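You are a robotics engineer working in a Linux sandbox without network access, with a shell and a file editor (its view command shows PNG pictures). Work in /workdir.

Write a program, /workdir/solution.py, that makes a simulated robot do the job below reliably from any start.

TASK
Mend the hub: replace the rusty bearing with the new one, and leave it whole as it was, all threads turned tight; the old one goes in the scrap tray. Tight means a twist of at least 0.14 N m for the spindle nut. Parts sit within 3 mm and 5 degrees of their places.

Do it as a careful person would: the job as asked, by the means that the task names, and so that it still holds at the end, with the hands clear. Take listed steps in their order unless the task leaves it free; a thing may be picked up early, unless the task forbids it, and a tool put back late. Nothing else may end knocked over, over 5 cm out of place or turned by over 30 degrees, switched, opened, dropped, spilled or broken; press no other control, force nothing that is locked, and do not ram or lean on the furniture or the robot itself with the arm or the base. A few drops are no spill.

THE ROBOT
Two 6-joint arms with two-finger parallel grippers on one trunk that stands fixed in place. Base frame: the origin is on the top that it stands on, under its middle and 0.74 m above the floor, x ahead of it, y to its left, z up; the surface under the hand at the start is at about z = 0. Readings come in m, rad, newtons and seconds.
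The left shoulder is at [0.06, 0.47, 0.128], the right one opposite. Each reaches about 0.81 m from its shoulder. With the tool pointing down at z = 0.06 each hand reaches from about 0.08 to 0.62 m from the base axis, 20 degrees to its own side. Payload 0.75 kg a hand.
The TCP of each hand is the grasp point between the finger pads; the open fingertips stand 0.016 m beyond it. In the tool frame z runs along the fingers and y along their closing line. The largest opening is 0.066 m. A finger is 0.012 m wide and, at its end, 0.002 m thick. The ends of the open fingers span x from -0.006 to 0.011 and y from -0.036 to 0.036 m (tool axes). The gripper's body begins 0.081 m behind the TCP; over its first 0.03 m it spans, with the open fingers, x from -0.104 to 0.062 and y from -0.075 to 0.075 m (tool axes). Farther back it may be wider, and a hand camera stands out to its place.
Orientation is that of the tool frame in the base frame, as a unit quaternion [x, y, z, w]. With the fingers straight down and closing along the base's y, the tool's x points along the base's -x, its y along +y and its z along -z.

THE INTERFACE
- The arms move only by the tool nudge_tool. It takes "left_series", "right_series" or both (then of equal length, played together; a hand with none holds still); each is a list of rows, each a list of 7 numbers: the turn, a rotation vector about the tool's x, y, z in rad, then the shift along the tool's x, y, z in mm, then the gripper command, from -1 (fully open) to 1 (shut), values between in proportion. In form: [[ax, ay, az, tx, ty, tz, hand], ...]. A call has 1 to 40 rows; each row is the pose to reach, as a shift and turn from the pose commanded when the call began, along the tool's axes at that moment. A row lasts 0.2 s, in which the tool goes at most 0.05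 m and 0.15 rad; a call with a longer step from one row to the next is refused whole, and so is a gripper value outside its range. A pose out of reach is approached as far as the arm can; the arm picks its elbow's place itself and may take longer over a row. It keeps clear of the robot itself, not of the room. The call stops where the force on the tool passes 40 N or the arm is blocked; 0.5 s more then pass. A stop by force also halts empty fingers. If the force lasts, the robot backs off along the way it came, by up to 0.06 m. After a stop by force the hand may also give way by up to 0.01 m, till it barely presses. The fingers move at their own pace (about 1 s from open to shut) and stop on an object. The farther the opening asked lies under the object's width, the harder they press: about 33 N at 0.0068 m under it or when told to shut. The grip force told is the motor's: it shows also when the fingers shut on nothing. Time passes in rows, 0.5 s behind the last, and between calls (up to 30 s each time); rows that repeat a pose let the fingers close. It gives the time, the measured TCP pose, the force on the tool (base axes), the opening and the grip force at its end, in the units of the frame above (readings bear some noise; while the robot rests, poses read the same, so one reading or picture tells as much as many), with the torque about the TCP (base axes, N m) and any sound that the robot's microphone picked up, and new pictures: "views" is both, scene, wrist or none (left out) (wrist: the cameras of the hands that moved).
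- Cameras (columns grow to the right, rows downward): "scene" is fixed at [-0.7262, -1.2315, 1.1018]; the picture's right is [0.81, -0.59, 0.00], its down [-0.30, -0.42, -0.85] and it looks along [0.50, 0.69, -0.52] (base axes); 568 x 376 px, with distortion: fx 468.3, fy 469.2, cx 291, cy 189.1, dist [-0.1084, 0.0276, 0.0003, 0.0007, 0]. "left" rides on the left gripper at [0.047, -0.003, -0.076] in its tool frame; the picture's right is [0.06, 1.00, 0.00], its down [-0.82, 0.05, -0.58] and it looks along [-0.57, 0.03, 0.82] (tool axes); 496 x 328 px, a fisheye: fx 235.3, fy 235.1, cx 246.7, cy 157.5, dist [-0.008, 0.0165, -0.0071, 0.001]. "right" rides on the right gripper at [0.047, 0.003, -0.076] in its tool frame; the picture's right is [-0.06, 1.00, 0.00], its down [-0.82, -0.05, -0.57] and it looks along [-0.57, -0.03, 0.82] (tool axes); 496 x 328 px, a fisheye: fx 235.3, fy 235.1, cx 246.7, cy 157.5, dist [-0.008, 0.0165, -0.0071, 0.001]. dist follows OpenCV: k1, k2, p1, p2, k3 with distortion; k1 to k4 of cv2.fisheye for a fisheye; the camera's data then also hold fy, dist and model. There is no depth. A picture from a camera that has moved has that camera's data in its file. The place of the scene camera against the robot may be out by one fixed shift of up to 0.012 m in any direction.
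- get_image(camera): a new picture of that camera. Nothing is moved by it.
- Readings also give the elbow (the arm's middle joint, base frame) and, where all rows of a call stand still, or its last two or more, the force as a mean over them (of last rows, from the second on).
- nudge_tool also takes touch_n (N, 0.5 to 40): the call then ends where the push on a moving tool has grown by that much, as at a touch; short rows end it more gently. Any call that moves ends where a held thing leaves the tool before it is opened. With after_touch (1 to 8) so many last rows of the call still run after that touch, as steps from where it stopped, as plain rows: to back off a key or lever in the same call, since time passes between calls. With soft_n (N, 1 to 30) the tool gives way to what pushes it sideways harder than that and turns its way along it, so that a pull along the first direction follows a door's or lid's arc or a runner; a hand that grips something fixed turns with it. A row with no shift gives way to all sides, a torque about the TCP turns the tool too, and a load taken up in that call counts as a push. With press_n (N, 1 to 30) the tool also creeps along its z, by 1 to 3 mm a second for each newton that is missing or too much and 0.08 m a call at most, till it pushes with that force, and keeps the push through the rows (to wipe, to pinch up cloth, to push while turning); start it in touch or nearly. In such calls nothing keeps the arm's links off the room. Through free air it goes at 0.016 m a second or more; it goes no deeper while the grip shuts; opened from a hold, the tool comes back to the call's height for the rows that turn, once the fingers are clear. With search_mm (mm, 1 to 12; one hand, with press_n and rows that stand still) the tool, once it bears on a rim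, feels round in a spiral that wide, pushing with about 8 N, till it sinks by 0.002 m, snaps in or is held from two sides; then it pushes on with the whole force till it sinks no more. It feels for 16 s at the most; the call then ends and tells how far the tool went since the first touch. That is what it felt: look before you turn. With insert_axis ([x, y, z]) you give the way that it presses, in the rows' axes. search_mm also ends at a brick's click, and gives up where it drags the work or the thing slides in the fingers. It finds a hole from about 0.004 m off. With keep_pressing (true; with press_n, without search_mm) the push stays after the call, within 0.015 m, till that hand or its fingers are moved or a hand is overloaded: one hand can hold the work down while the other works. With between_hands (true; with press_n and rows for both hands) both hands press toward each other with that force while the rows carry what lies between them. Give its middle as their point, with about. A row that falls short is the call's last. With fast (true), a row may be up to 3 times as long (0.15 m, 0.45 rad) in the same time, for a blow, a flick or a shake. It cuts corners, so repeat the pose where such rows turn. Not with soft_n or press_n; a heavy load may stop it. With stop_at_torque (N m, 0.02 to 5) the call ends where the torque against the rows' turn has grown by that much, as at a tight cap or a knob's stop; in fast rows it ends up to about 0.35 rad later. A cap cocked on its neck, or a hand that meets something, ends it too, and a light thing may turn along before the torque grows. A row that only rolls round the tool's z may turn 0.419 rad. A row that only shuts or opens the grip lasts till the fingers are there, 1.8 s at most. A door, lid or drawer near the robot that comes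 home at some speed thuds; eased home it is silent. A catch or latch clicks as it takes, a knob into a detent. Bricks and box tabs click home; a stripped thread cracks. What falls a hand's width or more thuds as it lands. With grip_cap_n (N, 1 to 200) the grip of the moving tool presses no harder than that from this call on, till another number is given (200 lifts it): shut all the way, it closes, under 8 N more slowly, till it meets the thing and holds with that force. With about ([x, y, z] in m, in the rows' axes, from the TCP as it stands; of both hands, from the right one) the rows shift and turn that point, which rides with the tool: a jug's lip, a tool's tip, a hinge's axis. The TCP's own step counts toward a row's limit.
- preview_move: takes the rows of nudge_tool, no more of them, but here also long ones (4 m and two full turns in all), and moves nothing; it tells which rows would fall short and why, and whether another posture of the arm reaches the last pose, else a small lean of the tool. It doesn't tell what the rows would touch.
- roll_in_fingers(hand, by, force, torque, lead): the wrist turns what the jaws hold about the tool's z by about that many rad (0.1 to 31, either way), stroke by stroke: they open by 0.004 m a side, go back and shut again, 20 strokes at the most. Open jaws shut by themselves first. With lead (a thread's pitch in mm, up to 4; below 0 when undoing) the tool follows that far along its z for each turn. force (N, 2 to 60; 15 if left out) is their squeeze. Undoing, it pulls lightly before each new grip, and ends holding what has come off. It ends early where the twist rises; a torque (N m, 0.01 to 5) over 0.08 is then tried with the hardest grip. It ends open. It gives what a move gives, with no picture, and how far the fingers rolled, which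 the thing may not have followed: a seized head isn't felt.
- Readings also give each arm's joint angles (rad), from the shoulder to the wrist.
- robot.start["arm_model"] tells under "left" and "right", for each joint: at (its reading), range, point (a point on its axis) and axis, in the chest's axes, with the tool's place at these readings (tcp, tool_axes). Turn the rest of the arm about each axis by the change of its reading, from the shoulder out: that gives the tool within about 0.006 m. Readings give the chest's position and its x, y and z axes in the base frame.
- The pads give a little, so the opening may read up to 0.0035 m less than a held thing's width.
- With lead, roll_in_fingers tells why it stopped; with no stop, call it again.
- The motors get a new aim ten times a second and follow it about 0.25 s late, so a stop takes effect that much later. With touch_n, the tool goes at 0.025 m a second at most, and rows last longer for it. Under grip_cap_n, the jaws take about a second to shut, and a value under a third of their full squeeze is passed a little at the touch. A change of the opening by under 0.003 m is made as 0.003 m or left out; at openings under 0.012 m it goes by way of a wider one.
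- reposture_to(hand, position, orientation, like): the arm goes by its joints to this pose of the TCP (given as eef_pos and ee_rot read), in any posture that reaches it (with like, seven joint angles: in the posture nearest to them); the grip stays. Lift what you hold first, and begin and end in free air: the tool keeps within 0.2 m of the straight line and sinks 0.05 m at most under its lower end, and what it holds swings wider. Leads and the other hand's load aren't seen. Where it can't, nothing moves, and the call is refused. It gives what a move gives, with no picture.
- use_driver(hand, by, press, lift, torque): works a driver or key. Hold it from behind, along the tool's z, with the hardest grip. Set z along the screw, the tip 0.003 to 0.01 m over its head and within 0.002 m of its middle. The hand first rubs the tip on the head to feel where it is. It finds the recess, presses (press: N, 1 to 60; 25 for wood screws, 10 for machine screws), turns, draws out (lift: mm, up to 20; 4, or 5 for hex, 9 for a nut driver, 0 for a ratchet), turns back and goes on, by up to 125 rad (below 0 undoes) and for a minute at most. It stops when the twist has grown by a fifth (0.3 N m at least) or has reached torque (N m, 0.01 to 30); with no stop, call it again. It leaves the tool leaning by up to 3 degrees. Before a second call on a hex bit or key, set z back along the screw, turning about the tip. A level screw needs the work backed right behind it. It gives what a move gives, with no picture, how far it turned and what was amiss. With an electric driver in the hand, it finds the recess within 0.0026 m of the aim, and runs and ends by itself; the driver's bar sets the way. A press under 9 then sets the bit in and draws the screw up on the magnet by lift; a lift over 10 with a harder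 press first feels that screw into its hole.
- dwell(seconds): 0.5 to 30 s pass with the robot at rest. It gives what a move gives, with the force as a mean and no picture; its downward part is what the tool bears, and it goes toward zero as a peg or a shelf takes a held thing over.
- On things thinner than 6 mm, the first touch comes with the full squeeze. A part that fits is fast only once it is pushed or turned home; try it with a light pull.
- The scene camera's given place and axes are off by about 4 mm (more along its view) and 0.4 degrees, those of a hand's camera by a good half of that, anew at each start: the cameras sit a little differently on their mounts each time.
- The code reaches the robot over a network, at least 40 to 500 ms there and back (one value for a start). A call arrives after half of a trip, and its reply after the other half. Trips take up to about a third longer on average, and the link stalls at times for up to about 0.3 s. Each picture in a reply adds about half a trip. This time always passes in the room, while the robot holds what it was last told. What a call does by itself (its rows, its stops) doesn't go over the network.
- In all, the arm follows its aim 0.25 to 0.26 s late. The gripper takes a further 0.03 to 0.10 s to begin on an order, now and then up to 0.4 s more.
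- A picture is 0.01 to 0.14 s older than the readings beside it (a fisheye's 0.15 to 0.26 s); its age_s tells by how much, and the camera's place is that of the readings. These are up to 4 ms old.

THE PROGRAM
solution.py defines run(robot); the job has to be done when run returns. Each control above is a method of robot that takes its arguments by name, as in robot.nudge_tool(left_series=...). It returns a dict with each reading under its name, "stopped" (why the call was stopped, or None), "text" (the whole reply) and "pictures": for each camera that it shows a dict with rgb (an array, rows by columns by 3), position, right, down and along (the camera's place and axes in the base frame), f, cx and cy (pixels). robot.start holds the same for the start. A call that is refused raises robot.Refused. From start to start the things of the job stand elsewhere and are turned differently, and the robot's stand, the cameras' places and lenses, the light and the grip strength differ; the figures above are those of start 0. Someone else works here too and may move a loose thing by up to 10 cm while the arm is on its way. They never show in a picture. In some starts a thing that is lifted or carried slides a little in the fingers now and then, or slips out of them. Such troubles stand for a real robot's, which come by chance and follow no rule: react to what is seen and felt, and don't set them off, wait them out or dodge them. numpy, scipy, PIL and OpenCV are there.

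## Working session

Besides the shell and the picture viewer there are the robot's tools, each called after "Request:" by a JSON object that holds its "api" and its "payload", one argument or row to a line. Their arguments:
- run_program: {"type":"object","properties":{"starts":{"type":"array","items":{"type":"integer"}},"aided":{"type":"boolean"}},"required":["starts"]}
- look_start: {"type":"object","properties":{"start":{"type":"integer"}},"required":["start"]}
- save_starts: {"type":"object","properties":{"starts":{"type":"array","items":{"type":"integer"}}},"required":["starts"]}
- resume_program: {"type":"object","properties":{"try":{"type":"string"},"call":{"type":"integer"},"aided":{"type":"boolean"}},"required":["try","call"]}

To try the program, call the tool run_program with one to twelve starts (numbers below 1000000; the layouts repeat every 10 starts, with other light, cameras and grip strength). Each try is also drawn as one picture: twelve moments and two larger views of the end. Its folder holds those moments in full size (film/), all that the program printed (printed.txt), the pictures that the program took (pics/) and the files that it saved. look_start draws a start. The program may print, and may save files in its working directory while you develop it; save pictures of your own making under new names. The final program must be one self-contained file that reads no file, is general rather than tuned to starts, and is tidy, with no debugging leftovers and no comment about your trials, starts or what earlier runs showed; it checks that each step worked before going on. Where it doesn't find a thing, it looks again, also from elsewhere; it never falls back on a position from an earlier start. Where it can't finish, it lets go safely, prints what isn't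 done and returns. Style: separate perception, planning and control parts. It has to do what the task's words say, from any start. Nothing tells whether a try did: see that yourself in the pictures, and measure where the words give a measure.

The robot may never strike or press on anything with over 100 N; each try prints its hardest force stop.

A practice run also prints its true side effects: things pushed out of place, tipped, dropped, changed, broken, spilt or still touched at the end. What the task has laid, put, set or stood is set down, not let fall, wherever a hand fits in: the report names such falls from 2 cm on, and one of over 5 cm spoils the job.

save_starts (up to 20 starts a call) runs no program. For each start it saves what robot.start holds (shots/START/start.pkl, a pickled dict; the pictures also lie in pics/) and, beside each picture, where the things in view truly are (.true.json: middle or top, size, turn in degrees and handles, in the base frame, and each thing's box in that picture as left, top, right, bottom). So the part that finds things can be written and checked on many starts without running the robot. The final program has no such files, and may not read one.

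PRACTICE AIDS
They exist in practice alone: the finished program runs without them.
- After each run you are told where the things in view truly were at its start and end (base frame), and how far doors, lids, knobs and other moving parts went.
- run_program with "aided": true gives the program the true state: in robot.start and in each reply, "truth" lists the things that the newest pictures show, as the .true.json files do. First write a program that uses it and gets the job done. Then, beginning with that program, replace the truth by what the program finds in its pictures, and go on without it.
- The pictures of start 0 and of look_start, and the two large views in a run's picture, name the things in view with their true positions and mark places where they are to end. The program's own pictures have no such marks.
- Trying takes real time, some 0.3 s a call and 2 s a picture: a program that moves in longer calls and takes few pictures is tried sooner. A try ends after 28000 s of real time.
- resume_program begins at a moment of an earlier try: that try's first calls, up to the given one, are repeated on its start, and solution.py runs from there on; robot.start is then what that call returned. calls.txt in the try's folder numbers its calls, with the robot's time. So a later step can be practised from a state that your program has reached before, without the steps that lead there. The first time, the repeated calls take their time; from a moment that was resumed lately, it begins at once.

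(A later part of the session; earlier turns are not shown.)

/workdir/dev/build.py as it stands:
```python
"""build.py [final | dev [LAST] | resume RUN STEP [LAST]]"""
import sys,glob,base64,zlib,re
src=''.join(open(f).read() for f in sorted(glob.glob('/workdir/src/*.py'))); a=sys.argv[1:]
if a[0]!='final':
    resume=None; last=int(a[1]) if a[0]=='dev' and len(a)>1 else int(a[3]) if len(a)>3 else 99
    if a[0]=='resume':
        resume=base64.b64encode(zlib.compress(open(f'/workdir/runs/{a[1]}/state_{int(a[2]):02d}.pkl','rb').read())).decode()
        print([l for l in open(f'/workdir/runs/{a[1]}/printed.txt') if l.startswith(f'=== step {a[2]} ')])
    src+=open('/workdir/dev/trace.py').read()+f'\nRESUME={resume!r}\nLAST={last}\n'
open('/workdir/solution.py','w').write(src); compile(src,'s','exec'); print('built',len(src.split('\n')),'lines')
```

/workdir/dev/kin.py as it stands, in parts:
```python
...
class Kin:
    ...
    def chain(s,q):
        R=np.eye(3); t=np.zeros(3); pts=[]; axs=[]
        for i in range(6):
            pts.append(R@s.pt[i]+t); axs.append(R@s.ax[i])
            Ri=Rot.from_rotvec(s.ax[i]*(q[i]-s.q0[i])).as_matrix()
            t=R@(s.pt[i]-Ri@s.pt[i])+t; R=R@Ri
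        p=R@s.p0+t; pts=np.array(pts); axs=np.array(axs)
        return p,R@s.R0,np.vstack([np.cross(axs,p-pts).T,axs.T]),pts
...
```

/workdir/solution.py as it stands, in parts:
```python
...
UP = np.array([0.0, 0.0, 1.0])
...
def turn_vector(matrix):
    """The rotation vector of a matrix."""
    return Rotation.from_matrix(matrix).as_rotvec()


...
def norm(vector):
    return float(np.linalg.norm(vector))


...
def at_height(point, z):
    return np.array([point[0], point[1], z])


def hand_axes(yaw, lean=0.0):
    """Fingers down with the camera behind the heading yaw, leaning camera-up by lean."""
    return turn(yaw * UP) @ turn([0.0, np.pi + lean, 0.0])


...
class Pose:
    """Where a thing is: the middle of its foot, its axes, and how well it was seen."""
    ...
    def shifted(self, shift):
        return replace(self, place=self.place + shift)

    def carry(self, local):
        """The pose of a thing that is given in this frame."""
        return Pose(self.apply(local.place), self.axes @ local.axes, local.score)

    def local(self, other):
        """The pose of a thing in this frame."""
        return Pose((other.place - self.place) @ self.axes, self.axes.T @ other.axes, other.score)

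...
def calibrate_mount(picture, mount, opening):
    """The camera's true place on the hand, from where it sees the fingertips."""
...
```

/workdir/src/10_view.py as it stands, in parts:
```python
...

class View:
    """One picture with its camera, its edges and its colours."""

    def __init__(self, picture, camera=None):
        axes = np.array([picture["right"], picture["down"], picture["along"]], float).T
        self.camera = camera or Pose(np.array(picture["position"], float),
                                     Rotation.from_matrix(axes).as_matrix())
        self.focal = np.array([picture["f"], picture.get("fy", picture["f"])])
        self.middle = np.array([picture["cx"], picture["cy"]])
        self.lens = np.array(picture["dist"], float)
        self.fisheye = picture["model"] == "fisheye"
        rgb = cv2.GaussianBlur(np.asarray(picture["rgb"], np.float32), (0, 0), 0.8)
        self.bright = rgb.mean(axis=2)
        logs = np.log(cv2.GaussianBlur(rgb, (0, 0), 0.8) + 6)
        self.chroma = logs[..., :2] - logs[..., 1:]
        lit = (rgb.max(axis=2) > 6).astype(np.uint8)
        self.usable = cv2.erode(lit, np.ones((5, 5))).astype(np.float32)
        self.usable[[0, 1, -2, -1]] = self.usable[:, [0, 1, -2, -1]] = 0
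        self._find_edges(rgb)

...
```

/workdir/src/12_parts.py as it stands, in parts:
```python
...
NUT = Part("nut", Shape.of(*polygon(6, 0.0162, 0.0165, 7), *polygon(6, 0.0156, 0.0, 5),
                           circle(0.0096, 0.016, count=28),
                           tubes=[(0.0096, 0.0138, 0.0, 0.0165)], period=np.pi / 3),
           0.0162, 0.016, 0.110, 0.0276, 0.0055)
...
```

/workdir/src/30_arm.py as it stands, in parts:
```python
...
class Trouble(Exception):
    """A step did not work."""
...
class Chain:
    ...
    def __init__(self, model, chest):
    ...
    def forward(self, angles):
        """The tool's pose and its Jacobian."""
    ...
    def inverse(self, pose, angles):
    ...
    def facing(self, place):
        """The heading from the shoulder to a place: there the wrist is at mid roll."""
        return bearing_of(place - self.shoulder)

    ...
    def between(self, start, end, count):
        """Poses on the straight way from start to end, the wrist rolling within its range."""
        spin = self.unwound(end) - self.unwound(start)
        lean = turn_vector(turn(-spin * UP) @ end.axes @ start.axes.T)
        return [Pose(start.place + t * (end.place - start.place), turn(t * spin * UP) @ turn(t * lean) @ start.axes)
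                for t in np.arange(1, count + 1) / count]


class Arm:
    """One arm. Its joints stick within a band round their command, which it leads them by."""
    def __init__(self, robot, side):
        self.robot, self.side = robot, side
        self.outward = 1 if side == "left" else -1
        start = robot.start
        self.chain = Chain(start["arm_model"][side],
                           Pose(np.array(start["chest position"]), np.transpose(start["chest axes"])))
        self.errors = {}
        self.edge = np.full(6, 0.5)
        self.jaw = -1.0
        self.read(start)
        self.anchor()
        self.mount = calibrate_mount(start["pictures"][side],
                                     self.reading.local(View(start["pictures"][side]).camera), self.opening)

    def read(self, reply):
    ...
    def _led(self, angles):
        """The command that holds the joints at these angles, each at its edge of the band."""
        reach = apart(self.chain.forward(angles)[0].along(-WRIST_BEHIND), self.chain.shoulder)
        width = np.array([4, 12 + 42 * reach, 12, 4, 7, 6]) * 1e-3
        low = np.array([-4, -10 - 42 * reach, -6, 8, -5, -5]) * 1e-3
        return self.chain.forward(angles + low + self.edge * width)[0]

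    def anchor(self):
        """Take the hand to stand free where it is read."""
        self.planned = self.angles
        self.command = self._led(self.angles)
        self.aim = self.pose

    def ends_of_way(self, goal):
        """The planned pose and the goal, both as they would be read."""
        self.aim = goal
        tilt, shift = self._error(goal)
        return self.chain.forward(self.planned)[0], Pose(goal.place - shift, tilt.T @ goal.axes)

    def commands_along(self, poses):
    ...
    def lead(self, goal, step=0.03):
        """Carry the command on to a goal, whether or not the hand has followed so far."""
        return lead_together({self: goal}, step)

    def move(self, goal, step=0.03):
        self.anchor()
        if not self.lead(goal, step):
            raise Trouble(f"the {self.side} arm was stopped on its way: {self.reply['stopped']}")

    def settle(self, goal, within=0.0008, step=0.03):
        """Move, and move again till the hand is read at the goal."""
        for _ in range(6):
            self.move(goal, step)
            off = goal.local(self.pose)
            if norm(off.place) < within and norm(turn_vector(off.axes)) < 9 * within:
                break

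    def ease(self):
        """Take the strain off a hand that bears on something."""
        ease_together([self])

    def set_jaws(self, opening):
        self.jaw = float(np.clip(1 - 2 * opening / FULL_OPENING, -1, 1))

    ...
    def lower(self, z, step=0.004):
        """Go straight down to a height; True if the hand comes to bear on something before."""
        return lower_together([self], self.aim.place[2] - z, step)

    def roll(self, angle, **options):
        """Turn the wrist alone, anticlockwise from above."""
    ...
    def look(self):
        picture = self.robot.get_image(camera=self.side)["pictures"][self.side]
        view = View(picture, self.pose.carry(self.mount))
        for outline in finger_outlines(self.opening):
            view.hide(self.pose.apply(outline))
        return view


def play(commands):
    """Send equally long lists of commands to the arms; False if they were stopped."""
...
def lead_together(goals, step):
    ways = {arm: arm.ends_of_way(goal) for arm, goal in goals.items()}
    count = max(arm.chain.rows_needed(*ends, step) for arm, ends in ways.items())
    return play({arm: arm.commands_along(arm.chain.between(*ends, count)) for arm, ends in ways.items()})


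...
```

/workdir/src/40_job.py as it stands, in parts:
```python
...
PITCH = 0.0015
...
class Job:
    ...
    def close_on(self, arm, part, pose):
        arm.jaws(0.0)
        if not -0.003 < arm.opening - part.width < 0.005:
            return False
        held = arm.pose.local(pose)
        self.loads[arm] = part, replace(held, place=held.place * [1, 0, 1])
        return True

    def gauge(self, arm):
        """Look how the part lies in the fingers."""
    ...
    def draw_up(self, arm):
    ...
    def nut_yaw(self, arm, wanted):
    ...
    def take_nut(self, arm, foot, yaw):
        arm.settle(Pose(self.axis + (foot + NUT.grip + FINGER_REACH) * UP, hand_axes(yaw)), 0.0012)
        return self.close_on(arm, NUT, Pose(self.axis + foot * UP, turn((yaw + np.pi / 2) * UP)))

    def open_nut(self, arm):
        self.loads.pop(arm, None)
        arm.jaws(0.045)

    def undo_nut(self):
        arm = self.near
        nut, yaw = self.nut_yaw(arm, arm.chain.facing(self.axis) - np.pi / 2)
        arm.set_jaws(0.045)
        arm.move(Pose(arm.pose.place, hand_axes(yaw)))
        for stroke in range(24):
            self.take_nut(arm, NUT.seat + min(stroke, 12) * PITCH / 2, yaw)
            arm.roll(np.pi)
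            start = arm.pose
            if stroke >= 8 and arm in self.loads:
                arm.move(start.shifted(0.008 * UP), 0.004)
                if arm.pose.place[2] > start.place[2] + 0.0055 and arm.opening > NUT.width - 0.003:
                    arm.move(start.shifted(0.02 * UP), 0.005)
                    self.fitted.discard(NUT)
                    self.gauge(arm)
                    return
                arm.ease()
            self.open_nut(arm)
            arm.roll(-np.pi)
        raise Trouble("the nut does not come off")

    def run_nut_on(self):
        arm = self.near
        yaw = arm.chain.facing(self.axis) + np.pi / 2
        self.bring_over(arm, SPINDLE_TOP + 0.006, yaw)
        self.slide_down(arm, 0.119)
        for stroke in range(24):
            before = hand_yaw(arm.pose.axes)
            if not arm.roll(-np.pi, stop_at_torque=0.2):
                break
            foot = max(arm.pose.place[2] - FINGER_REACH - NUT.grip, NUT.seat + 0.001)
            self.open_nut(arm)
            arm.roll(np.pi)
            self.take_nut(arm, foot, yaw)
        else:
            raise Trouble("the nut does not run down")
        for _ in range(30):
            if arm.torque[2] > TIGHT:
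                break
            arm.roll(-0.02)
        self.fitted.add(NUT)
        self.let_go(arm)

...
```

```bash
cd /workdir && python3 - <<'E'
s=open('src/30_arm.py').read()
s=s.replace("""        width = np.array([4, 12 + 42 * reach, 12, 4, 7, 6]) * 1e-3
        low = np.array([-4, -10 - 42 * reach, -6, 8, -5, -5]) * 1e-3
        return self.chain.forward(angles + low + self.edge * width)[0]
""","""        width = np.array([3.5, 8 + 64 * reach, 11, 3.5, 6, 4]) * 1e-3
        middle = np.array([0, -3 - 42 * reach, 3, 8, -4, 0]) * 1e-3
        return self.chain.forward(angles + middle + (self.edge - 0.5) * width)[0]
""")
s=s.replace('''        """Move, and move again till the hand is read at the goal."""
        for _ in range(6):
            self.move(goal, step)
            off = goal.local(self.pose)
            if norm(off.place) < within and norm(turn_vector(off.axes)) < 9 * within:
                break
''','''        """Move till the hand is read at the goal. Stuck joints slip in jumps, so each new try has a run-up."""
        self.move(goal, step)
        for _ in range(4):
            off = goal.local(self.pose)
            if norm(off.place * [1, 1, 0.5]) < within and norm(turn_vector(off.axes)) < 12 * within:
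                break
            self.anchor()
            commands = []
            for pose in (goal.shifted(0.012 * UP), goal):
                commands += self.commands_along(self.chain.between(*self.ends_of_way(pose), 3))
                commands.append(commands[-1])
            if not play({self: commands[:-1]}):
                raise Trouble(f"the {self.side} arm was stopped: {self.reply['stopped']}")
''')
s=s.replace('''        self.mount = calibrate_mount(start["pictures"][side],
                                     self.reading.local(View(start["pictures"][side]).camera), self.opening)
''','''        self.told_mount = self.reading.local(camera_of(start["pictures"][side]))
        self.mount = calibrate_mount(start["pictures"][side], self.told_mount, self.opening)
''')
s=s.replace('''        view = View(picture, self.pose.carry(self.mount))
''','''        self.reading = camera_of(picture).carry(self.told_mount.local(Pose(np.zeros(3))))
        self.angles = self.chain.inverse(self.reading, self.angles)
        view = View(picture, self.pose.carry(self.mount))
''')
open('src/30_arm.py','w').write(s)
s=open('src/10_view.py').read()
s=s.replace('''class View:
''','''def camera_of(picture):
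    axes = np.array([picture["right"], picture["down"], picture["along"]], float).T
    return Pose(np.array(picture["position"], float), Rotation.from_matrix(axes).as_matrix())


class View:
''')
s=s.replace('''    def __init__(self, picture, camera=None):
        axes = np.array([picture["right"], picture["down"], picture["along"]], float).T
        self.camera = camera or Pose(np.array(picture["position"], float),
                                     Rotation.from_matrix(axes).as_matrix())
''','''    def __init__(self, picture, camera=None):
        self.camera = camera or camera_of(picture)
''')
open('src/10_view.py','w').write(s)
E
cat > dev/s4.py <<'E'
np.set_printoptions(precision=1, suppress=True, linewidth=200)
def run(robot):
    arms=[Arm(robot,s) for s in('left','right')]; rng=np.random.default_rng(1)
    lead_together({a:Pose(at_height(a.pose.place,.32),a.pose.axes) for a in arms},.03)
    lead_together({a:Pose(np.array([.14,a.outward*.33,.32]),hand_axes(0)) for a in arms},.03)
    old=play
    def spy(c):
        r=old(c); a=list(c)[0]; off=a.aim.local(a.pose); print('   ',a.side,(a.pose.place-a.aim.place)*1000,turn_vector(off.axes)*1000,a.force); return r
    globals()['play']=spy
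    for a in arms:
        p=np.array([.14,.05,.23]); 
        for k in range(7):
            g=Pose(p+rng.uniform(-1,1,3)*(.004 if k%2 else .015),hand_axes(a.chain.facing(p)))
            print('goal'); a.settle(g,0.0006)
            if k<3:
                r0=a.reading; a.look(); print('      look',(a.reading.place-r0.place)*1000,turn_vector(r0.local(a.reading).axes)*1000)
                a.read(robot.dwell(seconds=.5)); print('      dwell',(a.reading.place-r0.place)*1000,turn_vector(r0.local(a.reading).axes)*1000)
        print('lower'); a.lower(a.aim.place[2]-.03,.003)
        a.move(Pose(np.array([.14,a.outward*.33,.32]),hand_axes(0)))
E
cat src/[0-3]*.py dev/s4.py > solution.py
```

```text
(no output)
```

Request:
{"api": "run_program", "payload": {
  "starts": [3,5],
  "aided": true
}}

```text
start 3: the program ran to its end; ended at 187 s after 88 calls; force stops 0; side effects: none; picture: runs/035_start3/film.png
truly, at the start (base frame, m): new bearing middle [0.212, 0.185, 0.008], turned 31.0 degrees; four-stud hub middle [0.16, 0.05, 0.076], turned 90.0 degrees; red grease cap middle [0.16, 0.05, 0.125], turned 90.0 degrees; scrap tray top [0.024, -0.187, 0.004], turned 101.0 degrees; scrap tray middle [0.024, -0.187, 0.014], turned 101.0 degrees
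truly, at the end (base frame, m): new bearing middle [0.212, 0.185, 0.008], turned 31.0 degrees; four-stud hub middle [0.16, 0.05, 0.076], turned 90.0 degrees; red grease cap middle [0.16, 0.05, 0.125], turned 90.0 degrees; scrap tray top [0.024, -0.187, 0.004], turned 101.0 degrees; scrap tray middle [0.024, -0.187, 0.014], turned 101.0 degrees; hub leaflet middle [-0.182, 0.161, 0.133], turned 90.0 degrees
. ]
      dwell [-0.1  0.1 -0.1] [-1.5 -1.3 -0. ]
goal
    right [-0.6 -2.6 -0. ] [-4.6 -3.9  0.8] [-1.3 -2.2  1.3]
    right [ 0.2 -6.5 18.4] [  5.5 -40.1   0.8] [-0.2 -1.9  0.8]
    right [ 0.1 -6.5 18.2] [  5.5 -40.1   0.8] [-0.4 -3.1  0.4]
    right [ -0.4  -2.7 -20.7] [ 2.8 36.7 -4.9] [-1.2 -9.4 -2.1]
    right [-0.3 -2.8 -9.1] [-1.1 22.8 -2. ] [ 0.   1.4 -2.8]
      look [-1.2  1.   0.4] [ 2.3  0.5 -1. ]
      dwell [ 0.  -0.3  0.8] [ 1.3 -1.5  0. ]
goal
    right [ 0.2 -4.6 18.3] [ -0.2 -39.7  -0.5] [ 3.1 15.8  4.6]
    right [-2.1  0.6 -7.9] [ 3.  21.   0.8] [1.4 8.8 4.8]
    right [ 0.8 -2.4  7.3] [ -2.4 -12.6  -2. ] [ 2.3 16.5  5.2]
    right [  1.5   2.8 -13.7] [ 4.8 25.2  0.8] [ 2.7 13.4  5. ]
    right [-0.6  1.3 -5.8] [-2.2  8.7  0.8] [ 2.9 19.9  7.3]
      look [-1.2  1.   0. ] [ 1.1  0.5 -0.5]
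      dwell [ 0.  -0.1  0.3] [0. 0. 0.]
goal
    right [ 1.  -3.2 17.7] [  0.5 -31.2  -2. ] [-1.5 -2.4  1.1]
    right [-1.  -0.1 -1.2] [1.5 1.3 6.4] [ -2.3 -16.5  -7. ]
    right [ 1.1  2.  -6.8] [-2.  11.5 -4.9] [0.7 9.1 4.4]
    right [-0.1 -7.1 26.6] [  2.  -48.4  -0.5] [ -1.2 -15.2  -7. ]
    right [  0.2   5.4 -28.1] [-3.3 49.9 -0.5] [ 1.6 10.2  4. ]
goal
    right [ -3.2 -15.6   4.9] [  6.7 -23.2  -3.6] [ 2.4 17.5  5.5]
    right [ -0.9  -8.8 -17.6] [-1.3 20.  -2. ] [0.5 8.  4.1]
    right [ -3.5 -15.5   8.9] [ -4.1 -16.7  -2. ] [0.9 0.  1.7]
    right [ -1.5 -10.2 -10.7] [ 3.7 11.1  0.8] [1.9 5.2 3.5]
    right [ -2.8 -11.    2.8] [ -2.6 -15.4  -3.6] [-0.7 -0.7  2.8]
goal
    right [ 3.2 -0.7 -4. ] [-0.7 10.   5.1] [-0.8 -7.   0.5]
    right [-1.6 -0.6  2.6] [ 2.4 -5.9 -2. ] [ 0.9  4.2 -2.1]
    right [-2.  -2.3  2.8] [ 1.7  4.1 -3.6] [-0.2  3.2 -1.5]
    right [-0.6 -6.5 12.4] [ -1.1 -14.1   0.8] [ -2.4 -14.2  -5.7]
    right [ 0.3  0.1 -1.8] [-1.5 -1.3 -2. ] [-1.6 -8.2 -1.9]
goal
    right [ 0.7 -6.6 -1.9] [ 2.2 -8.7  0.8] [ 2.2  4.2 -3.8]
    right [-2.8 -7.5 -6.7] [-3.5 10.2 -3.6] [0.1 0.9 3.4]
    right [ 0.7 -6.1 -6.6] [ 5.4 -3.3  0.8] [0.  6.5 4.5]
    right [-0.1 -9.3 -1.6] [-2.6  3.   0.8] [ 0.4 -1.4  3. ]
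    right [-1.1 -6.4 -1.5] [ 2.2 -8.7  3.6] [-0.1 -2.9  3.4]
lower
    right [ -1.2  -6.9 -23.7] [ 5.2 30.8  0.8] [ 3.9 25.5  8.2]
    right [ -1.1  -2.8 -12.9] [ 2.6 15.4  0.8] [ 1.6 11.1  4.7]
    right [-1.1 -2.9 -7.8] [2.2 9.8 0.8] [ -1.1 -10.1  -5. ]
    right [ -0.9  -1.5 -20.1] [ 3.9 32.3  0.8] [ 2.8 22.9  7.3]
    right [-1.1 -4.6 20.7] [  2.4 -42.7   3.6] [-1.  -2.4  1.8]
    right [-1.  9. -4.] [30.  8. -2.] [1.8 6.4 5.3]

start 5: the program ran to its end; ended at 213 s after 97 calls; force stops 0; side effects: none; picture: runs/035_start5/film.png
truly, at the start (base frame, m): new bearing middle [0.183, -0.159, 0.008], turned 12.0 degrees; four-stud hub middle [0.14, 0.05, 0.076], turned -90.0 degrees; red grease cap middle [0.14, 0.05, 0.125], turned -90.0 degrees; scrap tray top [0.086, 0.222, 0.004], turned -100.0 degrees; hub leaflet middle [0.417, 0.171, 0.133], turned -105.0 degrees; scrap tray middle [0.086, 0.222, 0.014], turned -100.0 degrees
truly, at the end (base frame, m): new bearing middle [0.183, -0.159, 0.008], turned 12.0 degrees; four-stud hub middle [0.14, 0.05, 0.076], turned -90.0 degrees; red grease cap middle [0.14, 0.05, 0.125], turned -90.0 degrees; scrap tray top [0.086, 0.222, 0.004], turned -100.0 degrees; scrap tray middle [0.086, 0.222, 0.014], turned -100.0 degrees; hub leaflet middle [0.417, 0.171, 0.133], turned -105.0 degrees
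  9.5 4.7]
      look [ 0.2  1.8 -0.3] [-1.6  3.5 -0.4]
      dwell [-0.1  0.   0.1] [0. 0. 0.]
goal
    right [-1.5 -9.2  7.2] [ -1.5 -19.7  -2.2] [ -4.  -19.8  -9.9]
    right [ 2.4 -1.8 -3.3] [ 4.1 -1.7  6.3] [-0.7  1.2  3.3]
    right [-1.2 -2.1  0.2] [ -3.7 -11.1   0.6] [-2.  -9.4 -3.2]
    right [ 0.1 -4.1 -1.7] [ 3.5  8.2 -3.7] [-0.9 -5.3  1.2]
    right [-0.5 -2.4 -1.6] [-1.7 -4.1  3.4] [ -1.9 -10.7  -4. ]
      look [ 0.3  2.1 -0.1] [-0.2  4.  -0.9]
      dwell [-0.1  0.1  0.1] [0. 0. 0.]
goal
    right [-0.7 -1.3 -1.1] [ 3.9 13.9 -2.2] [ 2.1 15.9  5.5]
    right [-0.5  1.8  3.3] [ -3.7 -11.1  -0.9] [0.4 0.4 2.9]
    right [ 2.   0.7 -2.9] [3.3 5.4 3.4] [ 2.  17.5  5.2]
    right [-0.4  0.6 -4.2] [-0.9  7.2 -2.2] [1.9 9.7 5.8]
    right [-0.8 -0.8  5.6] [-2.2 -9.8 -2.2] [ 2.8 16.6  3.8]
      look [ 0.2  2.2 -0.2] [ 0.5  2.1 -1.5]
      dwell [-0.1  0.  -1. ] [0. 0. 0.]
goal
    right [1.2 1.2 0.4] [-0.4 -5.6 -2.2] [ -2.7 -13.5  -5.1]
    right [  0.6   1.7 -14.2] [ 1.5 38.2  0.6] [2.1 6.9 1.3]
    right [-1.5 -4.  14.4] [ -1.3 -35.4   0.6] [ -2.4 -20.4  -9.3]
    right [-0.  -4.  18.8] [  4.6 -33.    0.6] [1.  3.  4.1]
    right [  0.3   4.3 -19.5] [-5.7 37.3 -5. ] [ 1.9 11.9  0.5]
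goal
    right [ -1.7 -10.5  -0.4] [  3.5 -10.2   0.6] [-0.4  3.9 -1.5]
    right [-2.  -9.2 -7.3] [-1.5 -1.3  0.6] [-0.5  1.   4.7]
    right [-1.3 -8.3 -9.2] [3.3 5.4 0.6] [-1.2 -4.   0. ]
    right [ -1.8  -8.6 -10.4] [-7.8  9.1 -3.7] [-1.2 -5.2 -2.8]
    right [-1.2 -9.4 -5.2] [ 8.2 -3.5 -2.2] [-0.6 -3.3 -0.2]
goal
    right [ -1.4   0.1 -10. ] [-2.6 21.5  0.6] [ 2.1 11.4  4.5]
    right [ 0.5  1.2 -7.6] [1.9 6.9 0.6] [ 1.9 17.4  3.2]
    right [-1.3 -7.3 22.1] [ -3.9 -32.3  -2.2] [-1.1 -4.8  0. ]
    right [ 2.1 -0.5 -1.5] [ 1.3 -1.5  3.4] [ -1.9 -12.8  -4.7]
    right [-0.6 -5.4 20.3] [ -0.2 -39.7  -5. ] [ -0.9 -12.8  -5.8]
goal
    right [ -0.3  -4.5 -26.6] [-0.5 49.7  5. ] [ -1.8 -11.   -3.4]
    right [ -1.4  -8.2 -11.7] [ 3.   2.6 -5. ] [1.2 9.5 4.3]
    right [-2.2 -8.2  3.8] [ -1.3 -16.9   0.6] [-1.5 -7.6 -1.6]
    right [ -0.7  -4.6 -26.7] [-0.7 46.9  0.6] [ 2.7 18.7  3.9]
    right [  1.2 -11.9  19.3] [  3.3 -49.9   2.1] [ 0.5 -3.6  0.2]
lower
    right [  0.6 -13.5  -1.5] [ 2.2 -8.7 -0.9] [ 3.1 24.1  8.9]
    right [ -0.2 -14.   15. ] [  1.5 -35.6   0.6] [ 3.4 25.3  9.8]
    right [ 0.5 -8.1 20.4] [  2.4 -42.7   0.6] [-1.6 -5.7 -1.7]
    right [ 1.1 -6.9 18.8] [  4.1 -38.6   0.6] [ 2.4 16.2  3.8]
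    right [-3.6  0.5 -1.1] [-16.   0.  -2.] [2.4 7.3 5.6]
```

```bash
cd /workdir && cat runs/035_start3/printed.txt; cat runs/035_start5/printed.txt | head -70
```

```text
goal
    left [ 2.  -0.1 -0.5] [-0.5  5.6 -7. ] [-1.7 13.2 -5.9]
    left [ 0.8 -0.3  0.3] [-0.3  2.8  1.5] [  3.4 -16.5   5.4]
    left [-0.5  1.  -1. ] [-1.5  1.3  1.5] [  3.9 -16.1   4.3]
    left [-0.4 -0.   0.1] [ 1.   4.4 -1.4] [  2.8 -15.2   5.3]
      look [ 0.4  0.  -0. ] [-1.3 -1.   0.2]
      dwell [0.  0.3 0. ] [0. 0. 0.]
goal
    left [-0.7  0.1 -1.8] [ 5.9 -2.3 -1.4] [-4.1 14.6 -7.3]
    left [ 1.3 -1.8  1.8] [-3.1  2.6  4.3] [  3.2 -15.7   6.2]
    left [-0.4  0.4 -1.2] [ 0.3 -2.8 -4.2] [  3.8 -16.7   5.8]
    left [-1.  -0.4 -0.2] [0.  0.  7.1] [  3.4 -17.1   5.5]
    left [ 0.8  0.8 -0.9] [ 1.3  1.5 -4.2] [  3.2 -15.4   3.9]
      look [ 0.3  0.1 -0. ] [-1.4 -0.2  1.2]
      dwell [0.  0.2 0.2] [0. 0. 0.]
goal
    left [-0.8 -0.1 -0.6] [-1.3 -1.5 -5.7] [-3.  14.6 -8.4]
    left [ 0.1 -1.1  2. ] [0.  0.  8.6] [  4.  -18.6   6.8]
    left [0.1 0.  0.9] [ 0.3 -2.8 -4.2] [  4.  -16.7   6.1]
      look [ 0.4  0.1 -0.2] [-2.5 -1.1  1.3]
      dwell [ 0.   0.2 -0.3] [0. 0. 0.]
goal
    left [-1.  -0.4 -0.6] [-0.5  5.6  4.3] [  3.6 -16.4   7. ]
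    left [-0.   0.2 -0. ] [ 4.6 -3.8 -1.4] [  3.8 -16.4   6.1]
goal
    left [ 1.   0.6 -0.1] [-3.1  2.5 -1.4] [  3.4 -16.4   5.3]
    left [-0.5 -0.3 -1.1] [ 0.3 -2.8 -1.4] [  3.8 -15.9   5.7]
    left [-0.5 -0.2  0.7] [-2.8 -0.3  4.3] [  4.  -16.    5.4]
    left [0.1 0.7 0.5] [-0.3  2.8 -4.2] [  2.4 -15.3   5.6]
    left [ 0.7 -0.8  0.7] [-1.3 -1.5  1.5] [  2.2 -16.3   5.1]
goal
    left [ 0.3  0.6 -2.4] [2.8 0.3 1.5] [-3.  14.2 -8.3]
    left [-0.1 -0.3  0.1] [-1.8  4.1  1.5] [  3.6 -17.2   6.7]
goal
    left [0.2 0.4 0.7] [-1.3 -1.5  4.3] [-2.6 15.7 -7.1]
lower
    left [0.2 0.1 3.8] [ 1.8 -4.1  4.3] [ 1.6 -6.9  1.9]
    left [-0.1  0.2  3.6] [ 1.8 -4.1  4.3] [  3.6 -14.7   6.9]
    left [-0.5 -0.4  4.9] [ 0.5 -5.6  4.3] [  2.9 -12.6   5.7]
    left [-0.9 -0.4  3.8] [ 1.8 -4.1  4.3] [  2.4 -14.4   6.3]
    left [-1.  -0.4  3.7] [ 1.8 -4.1  4.3] [  3.5 -14.5   6.5]
    left [-0.8 -0.6  3.9] [ 1.8 -4.1  4.3] [  2.7 -12.8   5.8]
    left [-1.  -0.1  2.5] [ 1.5 -1.3  4.3] [  2.5 -15.7   6.4]
    left [-0.9 -0.5  1.6] [ 0.3 -2.8 -1.4] [  3.3 -16.    5.3]
    left [-1.1 -0.3  0.6] [ 0.3 -2.8 -1.4] [  2.6 -17.2   4.9]
    left [-1.  0. -0.] [ 0.3 -2.8 -1.4] [  3.6 -16.9   5.4]
    left [ 0.  -0.8  1. ] [4. 0. 4.] [ 2.3 -8.   7.3]
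goal
    right [  0.6  -7.3 -10.2] [ 1.1 14.1 -2. ] [ -1.9 -16.7  -6.8]
    right [-0.9 -4.6 -7.8] [ 0.2  2.8 -2. ] [0.  4.7 3.6]
    right [ -1.4 -11.6  18.5] [  2.6 -39.9   0.8] [-0.2 -4.2 -0.4]
    right [ -1.7  -4.3 -15.3] [-3.5 28.6 -2. ] [ 0.1 -0.8 -1.6]
    right [ -1.3  -8.  -14.6] [ 3.7 11.1  0.8] [ -2.  -13.6  -5.2]
      look [-1.1  1.2 -0.1] [-0.7  0.7 -0. ]
      dwell [-0.1  0.1 -0.1] [-1.5 -1.3 -0. ]
goal
    right [-0.6 -2.6 -0. ] [-4.6 -3.9  0.8] [-1.3 -2.2  1.3]
    right [ 0.2 -6.5 18.4] [  5.5 -40.1   0.8] [-0.2 -1.9  0.8]
    right [ 0.1 -6.5 18.2] [  5.5 -40.1   0.8] [-0.4 -3.1  0.4]
    right [ -0.4  -2.7 -20.7] [ 2.8 36.7 -4.9] [-1.2 -9.4 -2.1]
    right [-0.3 -2.8 -9.1] [-1.1 22.8 -2. ] [ 0.   1.4 -2.8]
      look [-1.2  1.   0.4] [ 2.3  0.5 -1. ]
      dwell [ 0.  -0.3  0.8] [ 1.3 -1.5  0. ]
goal
    right [ 0.2 -4.6 18.3] [ -0.2 -39.7  -0.5] [ 3.1 15.8  4.6]
    right [-2.1  0.6 -7.9] [ 3.  21.   0.8] [1.4 8.8 4.8]
    right [ 0.8 -2.4  7.3] [ -2.4 -12.6  -2. ] [ 2.3 16.5  5.2]
    right [  1.5   2.8 -13.7] [ 4.8 25.2  0.8] [ 2.7 13.4  5. ]
    right [-0.6  1.3 -5.8] [-2.2  8.7  0.8] [ 2.9 19.9  7.3]
      look [-1.2  1.   0. ] [ 1.1  0.5 -0.5]
      dwell [ 0.  -0.1  0.3] [0. 0. 0.]
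goal
    right [ 1.  -3.2 17.7] [  0.5 -31.2  -2. ] [-1.5 -2.4  1.1]
    right [-1.  -0.1 -1.2] [1.5 1.3 6.4] [ -2.3 -16.5  -7. ]
    right [ 1.1  2.  -6.8] [-2.  11.5 -4.9] [0.7 9.1 4.4]
    right [-0.1 -7.1 26.6] [  2.  -48.4  -0.5] [ -1.2 -15.2  -7. ]
    right [  0.2   5.4 -28.1] [-3.3 49.9 -0.5] [ 1.6 10.2  4. ]
goal
    right [ -3.2 -15.6   4.9] [  6.7 -23.2  -3.6] [ 2.4 17.5  5.5]
    right [ -0.9  -8.8 -17.6] [-1.3 20.  -2. ] [0.5 8.  4.1]
    right [ -3.5 -15.5   8.9] [ -4.1 -16.7  -2. ] [0.9 0.  1.7]
    right [ -1.5 -10.2 -10.7] [ 3.7 11.1  0.8] [1.9 5.2 3.5]
    right [ -2.8 -11.    2.8] [ -2.6 -15.4  -3.6] [-0.7 -0.7  2.8]
goal
    right [ 3.2 -0.7 -4. ] [-0.7 10.   5.1] [-0.8 -7.   0.5]
    right [-1.6 -0.6  2.6] [ 2.4 -5.9 -2. ] [ 0.9  4.2 -2.1]
    right [-2.  -2.3  2.8] [ 1.7  4.1 -3.6] [-0.2  3.2 -1.5]
    right [-0.6 -6.5 12.4] [ -1.1 -14.1   0.8] [ -2.4 -14.2  -5.7]
    right [ 0.3  0.1 -1.8] [-1.5 -1.3 -2. ] [-1.6 -8.2 -1.9]
goal
    right [ 0.7 -6.6 -1.9] [ 2.2 -8.7  0.8] [ 2.2  4.2 -3.8]
    right [-2.8 -7.5 -6.7] [-3.5 10.2 -3.6] [0.1 0.9 3.4]
    right [ 0.7 -6.1 -6.6] [ 5.4 -3.3  0.8] [0.  6.5 4.5]
    right [-0.1 -9.3 -1.6] [-2.6  3.   0.8] [ 0.4 -1.4  3. ]
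    right [-1.1 -6.4 -1.5] [ 2.2 -8.7  3.6] [-0.1 -2.9  3.4]
lower
    right [ -1.2  -6.9 -23.7] [ 5.2 30.8  0.8] [ 3.9 25.5  8.2]
    right [ -1.1  -2.8 -12.9] [ 2.6 15.4  0.8] [ 1.6 11.1  4.7]
    right [-1.1 -2.9 -7.8] [2.2 9.8 0.8] [ -1.1 -10.1  -5. ]
    right [ -0.9  -1.5 -20.1] [ 3.9 32.3  0.8] [ 2.8 22.9  7.3]
    right [-1.1 -4.6 20.7] [  2.4 -42.7   3.6] [-1.  -2.4  1.8]
    right [-1.  9. -4.] [30.  8. -2.] [1.8 6.4 5.3]
goal
    left [ 0.3  2.3 -4.4] [ 2.   8.7 -4.8] [-2.7 12.5 -4.3]
    left [ 1.3 -1.1  2.8] [-1.5  1.3  0.8] [  2.6 -13.3   4. ]
    left [-1.7  0.1  0.6] [ 4.6 -3.8  0.8] [  2.4 -14.7   5.2]
    left [ 1.3  0.9 -1.7] [-3.3  5.4 -2. ] [  2.6 -15.2   5. ]
    left [ 0.2 -0.1  0.3] [-3.8 -4.6 -2. ] [  3.2 -16.3   6.2]
      look [ 0.4 -0.2  0.1] [-3.1 -1.8  0.1]
      dwell [-0.2  0.2  0. ] [0. 0. 0.]
goal
    left [-1.   0.2 -0.4] [ 2.6  3.1 -2. ] [-4.2 14.2 -7.6]
    left [ 1.7  0.1 -0.6] [-2.8 -0.3  3.6] [  4.1 -16.5   6. ]
    left [-1.6 -1.2  1.3] [ 7.2 -0.7 -4.8] [  2.7 -15.7   5.9]
    left [-0.1  0.5 -0.8] [-3.3  5.4  6.4] [  3.5 -16.4   5.4]
    left [ 0.7 -0.6  1. ] [-2.6 -3.1 -2. ] [  2.5 -16.    5.4]
      look [ 0.4 -0.5 -0.3] [-1.5 -2.8  0.3]
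      dwell [0.1 0.2 0. ] [0. 0. 0.]
goal
    left [ 0.3  0.7 -1.7] [ 0.3 -2.8 -4.8] [-3.3 14.6 -7.1]
    left [ 0.9 -0.8  0.5] [2.8 0.3 3.6] [  3.5 -15.9   5.9]
    left [-0.6  0.7  0.1] [-1.8  4.1 -4.8] [  3.6 -17.3   6.7]
    left [ 0.5 -0.3 -0.6] [ 1.8 -4.1  3.6] [  3.8 -17.2   6.3]
    left [-0.1 -0.3  2.7] [-0.3  2.8  3.6] [  3.4 -15.3   6.1]
      look [ 0.2 -0.   0. ] [-3.4 -1.7  0.3]
      dwell [-0.2  0.2  0.1] [0. 0. 0.]
goal
    left [ 0.6 -0.  -2.1] [-5.6 -0.5 -6.4] [  3.7 -16.    6.5]
    left [-0.9  0.2  1.4] [2.8 0.3 0.8] [  3.6 -14.5   5.5]
    left [1.1 0.1 0.3] [2.8 0.3 0.8] [  2.4 -14.9   6.5]
    left [-0.6  0.1 -1. ] [0.  0.  0.8] [  2.6 -15.    6. ]
    left [ 0.7 -0.5 -2.2] [ 0.3 -2.8 -2. ] [  3.3 -16.7   6.9]
goal
    left [-1.5  0.1  0.8] [-0.   0.  -0.7] [  3.4 -15.5   6.3]
    left [ 0.4 -0.2  0.2] [-1.8  4.1  3.6] [  1.7 -16.6   4.8]
goal
    left [-1.1 -0.1 -0.8] [ 2.1 -6.9  3.6] [-3.5 13.8 -8.2]
    left [ 0.5 -0.6  0.3] [ 0.5 10.  -2. ] [  2.  -13.3   3.6]
    left [1.2 0.9 4.1] [ 0.8 -8.4 -4.8] [  3.  -13.9   5. ]
    left [-0.  -0.1 -3.2] [0.  0.  3.6] [  1.5 -11.2   2.6]
    left [-0.6 -0.2 -0.4] [ 0.7  7.2 -4.8] [  3.6 -16.3   5.3]
goal
    left [-0.4 -0.3 -0.7] [-2.6 -3.1  0.8] [-1.6 14.1 -8.4]
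    left [-0.9  0.2  0.2] [ 1.5 -1.3  0.8] [  2.6 -17.8   6.1]
    left [ 1.1 -0.5  1.2] [2.6 3.1 0.8] [  2.  -16.8   6.8]
    left [-0.1  0.8 -1.1] [-1.  -4.4  0.8] [  3.  -17.9   6.9]
    left [ 0.2 -0.9  0.2] [-3.1  2.6  0.8] [  3.  -16.8   6.2]
lower
    left [ 0.3 -1.3  2. ] [-4.1 -1.8  0.8] [  2.8 -15.1   6.5]
    left [ 0.2 -1.1  0.6] [-3.1  2.6  0.8] [  3.8 -15.7   5.9]
    left [ 0.3 -1.2  1.3] [-2.8 -0.3  0.8] [  3.1 -16.5   7. ]
    left [ 0.1 -1.6  2.1] [-4.1 -1.8  3.6] [  3.2 -15.3   6. ]
    left [ 0.1 -1.6  2.5] [-4.1 -1.8  3.6] [  2.6 -15.8   5.8]
    left [ 0.1 -0.7 -0.2] [-3.1  2.6  3.6] [  1.9 -14.8   4.4]
    left [-0.  -0.7 -0. ] [-3.1  2.6  3.6] [  3.7 -15.3   5.4]
    left [-0.  -1.6  2.2] [-2.6 -3.1  3.6] [  3.  -13.7   5.1]
    left [ 0.2 -1.2  1.8] [-4.1 -1.8  3.6] [  2.  -14.6   5.6]
    left [-0.1 -0.8  1.6] [-2.8 -0.3  3.6] [  2.9 -15.5   4.9]
    left [-2.8 -1.6 -2.2] [ 2.  2. -4.] [ 2.8 -6.   3.3]
goal
    right [ 2.3 -8.3 -4.9] [6.3 8.  3.4] [ -2.  -13.6  -6. ]
    right [ -3.4  -7.7 -12.7] [-4.8 11.7 -2.2] [ 2.4 10.4  7.4]
    right [ -0.  -10.4   2.9] [  1.7 -14.3  -3.7] [-1.2 -6.7  0.2]
    right [ 0.3 -5.  -7.9] [0.4 5.6 3.4] [0.  1.3 4.2]
    right [ -2.8 -10.2 -15.1] [ 0.2 21.2 -3.7] [2.  9.5 4.7]
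      look [ 0.2  1.8 -0.3] [-1.6  3.5 -0.4]
      dwell [-0.1  0.   0.1] [0. 0. 0.]
goal
    right [-1.5 -9.2  7.2] [ -1.5 -19.7  -2.2] [ -4.  -19.8  -9.9]
    right [ 2.4 -1.8 -3.3] [ 4.1 -1.7  6.3] [-0.7  1.2  3.3]
    right [-1.2 -2.1  0.2] [ -3.7 -11.1   0.6] [-2.  -9.4 -3.2]
    right [ 0.1 -4.1 -1.7] [ 3.5  8.2 -3.7] [-0.9 -5.3  1.2]
```

```bash
cd /workdir && python3 - <<'E'
s=open('src/30_arm.py').read()
s=s.replace("np.array([3.5, 8 + 64 * reach, 11, 3.5, 6, 4])","np.array([2, 8 + 66 * reach, 11, 2.5, 6, 2])")
s=s.replace('''        self.told_mount = self.reading.local(camera_of(start["pictures"][side]))
        self.mount = calibrate_mount(start["pictures"][side], self.told_mount, self.opening)
''','''        picture = start["pictures"][side]
        self.mount = calibrate_mount(picture, self.reading.local(camera_of(picture)), self.opening)
''')
s=s.replace('''        self.reading = camera_of(picture).carry(self.told_mount.local(Pose(np.zeros(3))))
        self.angles = self.chain.inverse(self.reading, self.angles)
''','')
s=s.replace('''            self.anchor()
            commands = []
            for pose in (goal.shifted(0.012 * UP), goal):
''','''            self.anchor()
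            commands, nearer = [], self.chain.between(self.pose, goal, 4)[2 if norm(off.place) < 0.003 else 3]
            for pose in (nearer.shifted(0.012 * UP), nearer):
''')
open('src/30_arm.py','w').write(s)

s=open('src/40_job.py').read()
a=s.index("    def undo_nut(self):"); b=s.index("    def run_nut_on(self):")
s=s[:a]+'''    def comes_free(self, arm):
        """Pull lightly on what the hand holds; True if it follows."""
        start = arm.pose.place[2]
        for _ in range(5):
            arm.lead(arm.aim.shifted(0.004 * UP), 0.004)
            if arm.pose.place[2] > start + 0.003:
                return True
            if arm.force[2] < -19:
                break
        arm.ease()
        return False

    def undo_nut(self):
        arm = self.near
        nut, yaw = self.nut_yaw(arm, arm.chain.facing(self.axis) - np.pi / 2)
        arm.set_jaws(0.045)
        arm.move(Pose(arm.pose.place, hand_axes(yaw)))
        for stroke in range(24):
            if not self.take_nut(arm, NUT.seat + min(stroke, 12) * PITCH / 2, yaw):
                raise Trouble("the fingers do not find the nut")
            arm.roll(np.pi)
            if stroke >= 8 and self.comes_free(arm) and self.draw_up(arm):
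                self.fitted.discard(NUT)
                self.gauge(arm)
                return
            self.open_nut(arm)
            arm.roll(-np.pi)
        raise Trouble("the nut does not come off")

'''+s[b:]
s=s.replace("hand_axes(yaw)), 0.0012)\n        return self.close_on(arm, NUT","hand_axes(yaw)), 0.0016)\n        return self.close_on(arm, NUT")
open('src/40_job.py','w').write(s)
E
python3 dev/build.py dev 6
```

```text
built 1597 lines
```

Request:
{"api": "run_program", "payload": {
  "starts": [3,0],
  "aided": true
}}

```text
start 3: the program ran to its end; ended at 714 s after 349 calls; force stops 4, the hardest at 45 N; side effects: none; picture: runs/036_start3/film.png
truly, at the start (base frame, m): new bearing middle [0.212, 0.185, 0.008], turned 31.0 degrees; four-stud hub middle [0.16, 0.05, 0.076], turned 90.0 degrees; red grease cap middle [0.16, 0.05, 0.125], turned 90.0 degrees; scrap tray top [0.024, -0.187, 0.004], turned 101.0 degrees; scrap tray middle [0.024, -0.187, 0.014], turned 101.0 degrees
truly, at the end (base frame, m): new bearing middle [0.212, 0.185, 0.008], turned 31.0 degrees; bearing spacer middle [0.191, 0.247, 0.014], turned 107.0 degrees; four-stud hub middle [0.221, -0.072, 0.036], turned 87.0 degrees; small outer bearing middle [0.222, -0.073, 0.058], turned 86.0 degrees; spindle washer middle [0.021, 0.167, 0.002], turned -171.0 degrees; spindle nut middle [0.293, 0.168, 0.008], turned 87.0 degrees; red grease cap middle [0.099, 0.187, 0.018], turned 70.0 degrees; rusty bearing middle [0.16, 0.05, 0.053], turned 92.0 degrees; scrap tray top [0.024, -0.187, 0.004], turned 101.0 degrees; scrap tray middle [0.024, -0.187, 0.014], turned 101.0 degrees; hub leaflet middle [-0.182, 0.161, 0.133], turned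 90.0 degrees
le n1  r [160.   56.4  57.3] off[-0.4 -0.2 -0.7] F[0. 3. 4.] Tz-0.02 w0.0661
 329    . jaws n1  r [159.   56.5  56. ] off[-1.4 -0.1 -2. ] F[-3. -1.  6.] Tz-0.07 w0.0441
 329    > draw_up right
 330       .. r [159.2  56.4  56.1] off[ 0.2 -0.1 -3.9] F[ -1.  -4. -19.] Tz-0.03 w0.0441
 331       .. r [159.3  56.3  56.2] off[ 0.3 -0.2 -7.8] F[ -3. -12. -28.] Tz-0.04 w0.0441
 332       .. r [159.3  56.3  56.2] off[  0.3  -0.2 -11.8] F[ -3. -11. -33.] Tz-0.07 w0.0441
 333       .. r [159.4  56.4  56.2] off[  0.4  -0.1 -15.8] F[ -3. -11. -38.] Tz0.00 w0.0441
 334     !! stopped in row 2 (right hand): the force on the tool passed its limit at 44 N (the readings are from after the stop); the commanded pose is now the measured one stopped in row 2 (right hand): the force on the tool passed its limit at 44 N (the readings are from after the stop); the commanded pose is now the measured one
 334       .. r [159.1  56.6  56.1] off[0. 0. 0.] F[ 3. 11.  7.] Tz0.04 w0.0441
 334    < draw_up False
 335    . ease n1  r [159.1  56.5  56.1] off[ 0.  -0.1  0. ] F[ 3. 14.  6.] Tz0.01 w0.0441
 336    . jaws n1  r [159.8  56.4  56.2] off[ 0.7 -0.2  0.1] F[ 0. -3. -1.] Tz0.02 w0.0661
 338    . settle n2  r [160.1  56.7  82. ] off[-0.2  0.3 -0.4] F[2. 3. 4.] Tz-0.03 w0.0661
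 341    . settle n3  r [160.1  56.5  57.9] off[-0.3 -0.2 -0.4] F[1. 2. 4.] Tz0.01 w0.0661
 342    . jaws n1  r [159.1  56.8  57.4] off[-1.3  0.1 -0.9] F[ 2.  8. 10.] Tz-0.02 w0.0441
 342    > draw_up right
 343       .. r [159.4  56.7  57.5] off[ 0.3 -0.1 -3.9] F[  2.  10. -14.] Tz0.05 w0.0441
 344       .. r [159.4  56.7  57.6] off[ 0.3 -0.1 -7.8] F[ -0.  -2. -24.] Tz-0.02 w0.0441
 345       .. r [159.4  56.6  57.6] off[  0.3  -0.2 -11.8] F[ -3. -10. -33.] Tz0.01 w0.0441
 346       .. r [159.5  56.7  57.6] off[  0.4  -0.1 -15.8] F[ -3.  -7. -35.] Tz-0.01 w0.0441
 347     !! stopped in row 3 (right hand): the force on the tool passed its limit at 44 N (the readings are from after the stop); the commanded pose is now the measured one stopped in row 3 (right hand): the force on the tool passed its limit at 44 N (the readings are from after the stop); the commanded pose is now the measured one
 347       .. r [159.2  56.8  57.5] off[0. 0. 0.] F[1. 7. 5.] Tz0.00 w0.0441
 347    < draw_up False
 348    . ease n1  r [159.2  56.8  57.5] off[0. 0. 0.] F[ 2. 14.  5.] Tz-0.01 w0.0441
 349    . jaws n1  r [159.8  56.5  57.7] off[ 0.6 -0.3  0.2] F[-1. -3. -1.] Tz-0.01 w0.0661
=== TROUBLE the rusty bearing does not come off

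start 0: the program ran to its end; ended at 667 s after 347 calls; force stops 4, the hardest at 49 N; side effects: none; picture: runs/036_start0/film.png
truly, at the start (base frame, m): new bearing middle [0.151, -0.19, 0.008], turned 143.0 degrees; four-stud hub middle [0.14, 0.05, 0.076], turned -90.0 degrees; red grease cap middle [0.14, 0.05, 0.125], turned -90.0 degrees; scrap tray top [0.054, 0.26, 0.004], turned -103.0 degrees; hub leaflet middle [0.447, 0.123, 0.133], turned -99.0 degrees; scrap tray middle [0.054, 0.26, 0.014], turned -103.0 degrees
truly, at the end (base frame, m): new bearing middle [0.151, -0.19, 0.008], turned 143.0 degrees; bearing spacer middle [0.203, 0.31, 0.014], turned -79.0 degrees; four-stud hub middle [0.233, -0.102, 0.036], turned -85.0 degrees; small outer bearing middle [0.234, -0.103, 0.058], turned -85.0 degrees; spindle washer middle [0.23, 0.251, 0.002], turned 40.0 degrees; spindle nut middle [0.16, 0.219, 0.008], turned 49.0 degrees; red grease cap middle [0.222, 0.168, 0.018], turned -105.0 degrees; rusty bearing middle [0.14, 0.05, 0.053], turned -92.0 degrees; scrap tray top [0.054, 0.26, 0.004], turned -103.0 degrees; scrap tray middle [0.054, 0.26, 0.014], turned -103.0 degrees; hub leaflet middle [0.447, 0.123, 0.133], turned -99.0 degrees
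. jaws n1  l [140.9  50.5  55.4] off[ 0.   0.  -0.2] F[ 1. -5.  2.] Tz-0.02 w0.0660
 326    . settle n4  l [141.1  49.7  83.3] off[0.8 0.5 0.2] F[ 1. -2.  5.] Tz-0.01 w0.0660
 327    . settle n1  l [140.5  49.2  59.3] off[ 0.1 -0.3  1.3] F[ 1. -2.  5.] Tz-0.05 w0.0660
 328    . jaws n1  l [141.3  49.   58.5] off[ 0.9 -0.5  0.5] F[ 1. -2.  8.] Tz-0.03 w0.0442
 328    > draw_up left
 329       .. l [141.3  49.   58.6] off[ 0.   0.  -3.9] F[ -0.   3. -21.] Tz0.10 w0.0442
 330       .. l [141.3  49.   58.6] off[ 0.   0.  -7.9] F[  1.  -0. -29.] Tz0.04 w0.0442
 331       .. l [141.3  49.   58.7] off[  0.    0.  -11.8] F[ -0.   1. -38.] Tz0.02 w0.0442
 332     !! stopped in row 2 (left hand): the force on the tool passed its limit at 49 N (the readings are from after the stop); the commanded pose is now the measured one stopped in row 2 (left hand): the force on the tool passed its limit at 49 N (the readings are from after the stop); the commanded pose is now the measured one
 332       .. l [141.3  48.9  58.6] off[0. 0. 0.] F[ 1. -6.  6.] Tz0.02 w0.0442
 332    < draw_up False
 333    . ease n1  l [141.3  48.9  58.6] off[0. 0. 0.] F[ 1. -7.  5.] Tz-0.07 w0.0442
 334    . jaws n1  l [141.3  49.   58.5] off[ 0.   0.1 -0.1] F[ 1. -4.  2.] Tz-0.02 w0.0660
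 337    . settle n3  l [140.   50.1  82.8] off[-0.2  0.6 -0.4] F[ 0. -2.  5.] Tz0.03 w0.0660
 340    . settle n3  l [140.4  49.4  56.6] off[-0.2 -0.  -1.5] F[-1.  3.  4.] Tz-0.06 w0.0660
 341    . jaws n1  l [141.1  49.5  56.1] off[ 0.5  0.1 -2. ] F[-0.  4.  4.] Tz0.03 w0.0442
 341    > draw_up left
 342       .. l [141.1  49.5  56.2] off[ 0.   0.  -3.9] F[ -1.   5. -26.] Tz0.11 w0.0442
 343       .. l [141.1  49.4  56.3] off[ 0.  -0.1 -7.8] F[ -1.   4. -28.] Tz-0.01 w0.0442
 344       .. l [141.1  49.4  56.3] off[  0.   -0.1 -11.8] F[ -0.  -0. -32.] Tz0.08 w0.0442
 345     !! stopped in row 3 (left hand): the force on the tool passed its limit at 47 N (the readings are from after the stop); the commanded pose is now the measured one stopped in row 3 (left hand): the force on the tool passed its limit at 47 N (the readings are from after the stop); the commanded pose is now the measured one
 345       .. l [141.1  49.4  56.2] off[0. 0. 0.] F[ 1. -5.  5.] Tz-0.01 w0.0442
 345    < draw_up False
 346    . ease n1  l [141.1  49.4  56.2] off[0. 0. 0.] F[ 1. -5.  2.] Tz-0.02 w0.0442
 347    . jaws n1  l [141.1  49.5  56.2] off[0.  0.1 0. ] F[-0. -4. -0.] Tz-0.02 w0.0660
=== TROUBLE the rusty bearing does not come off
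```

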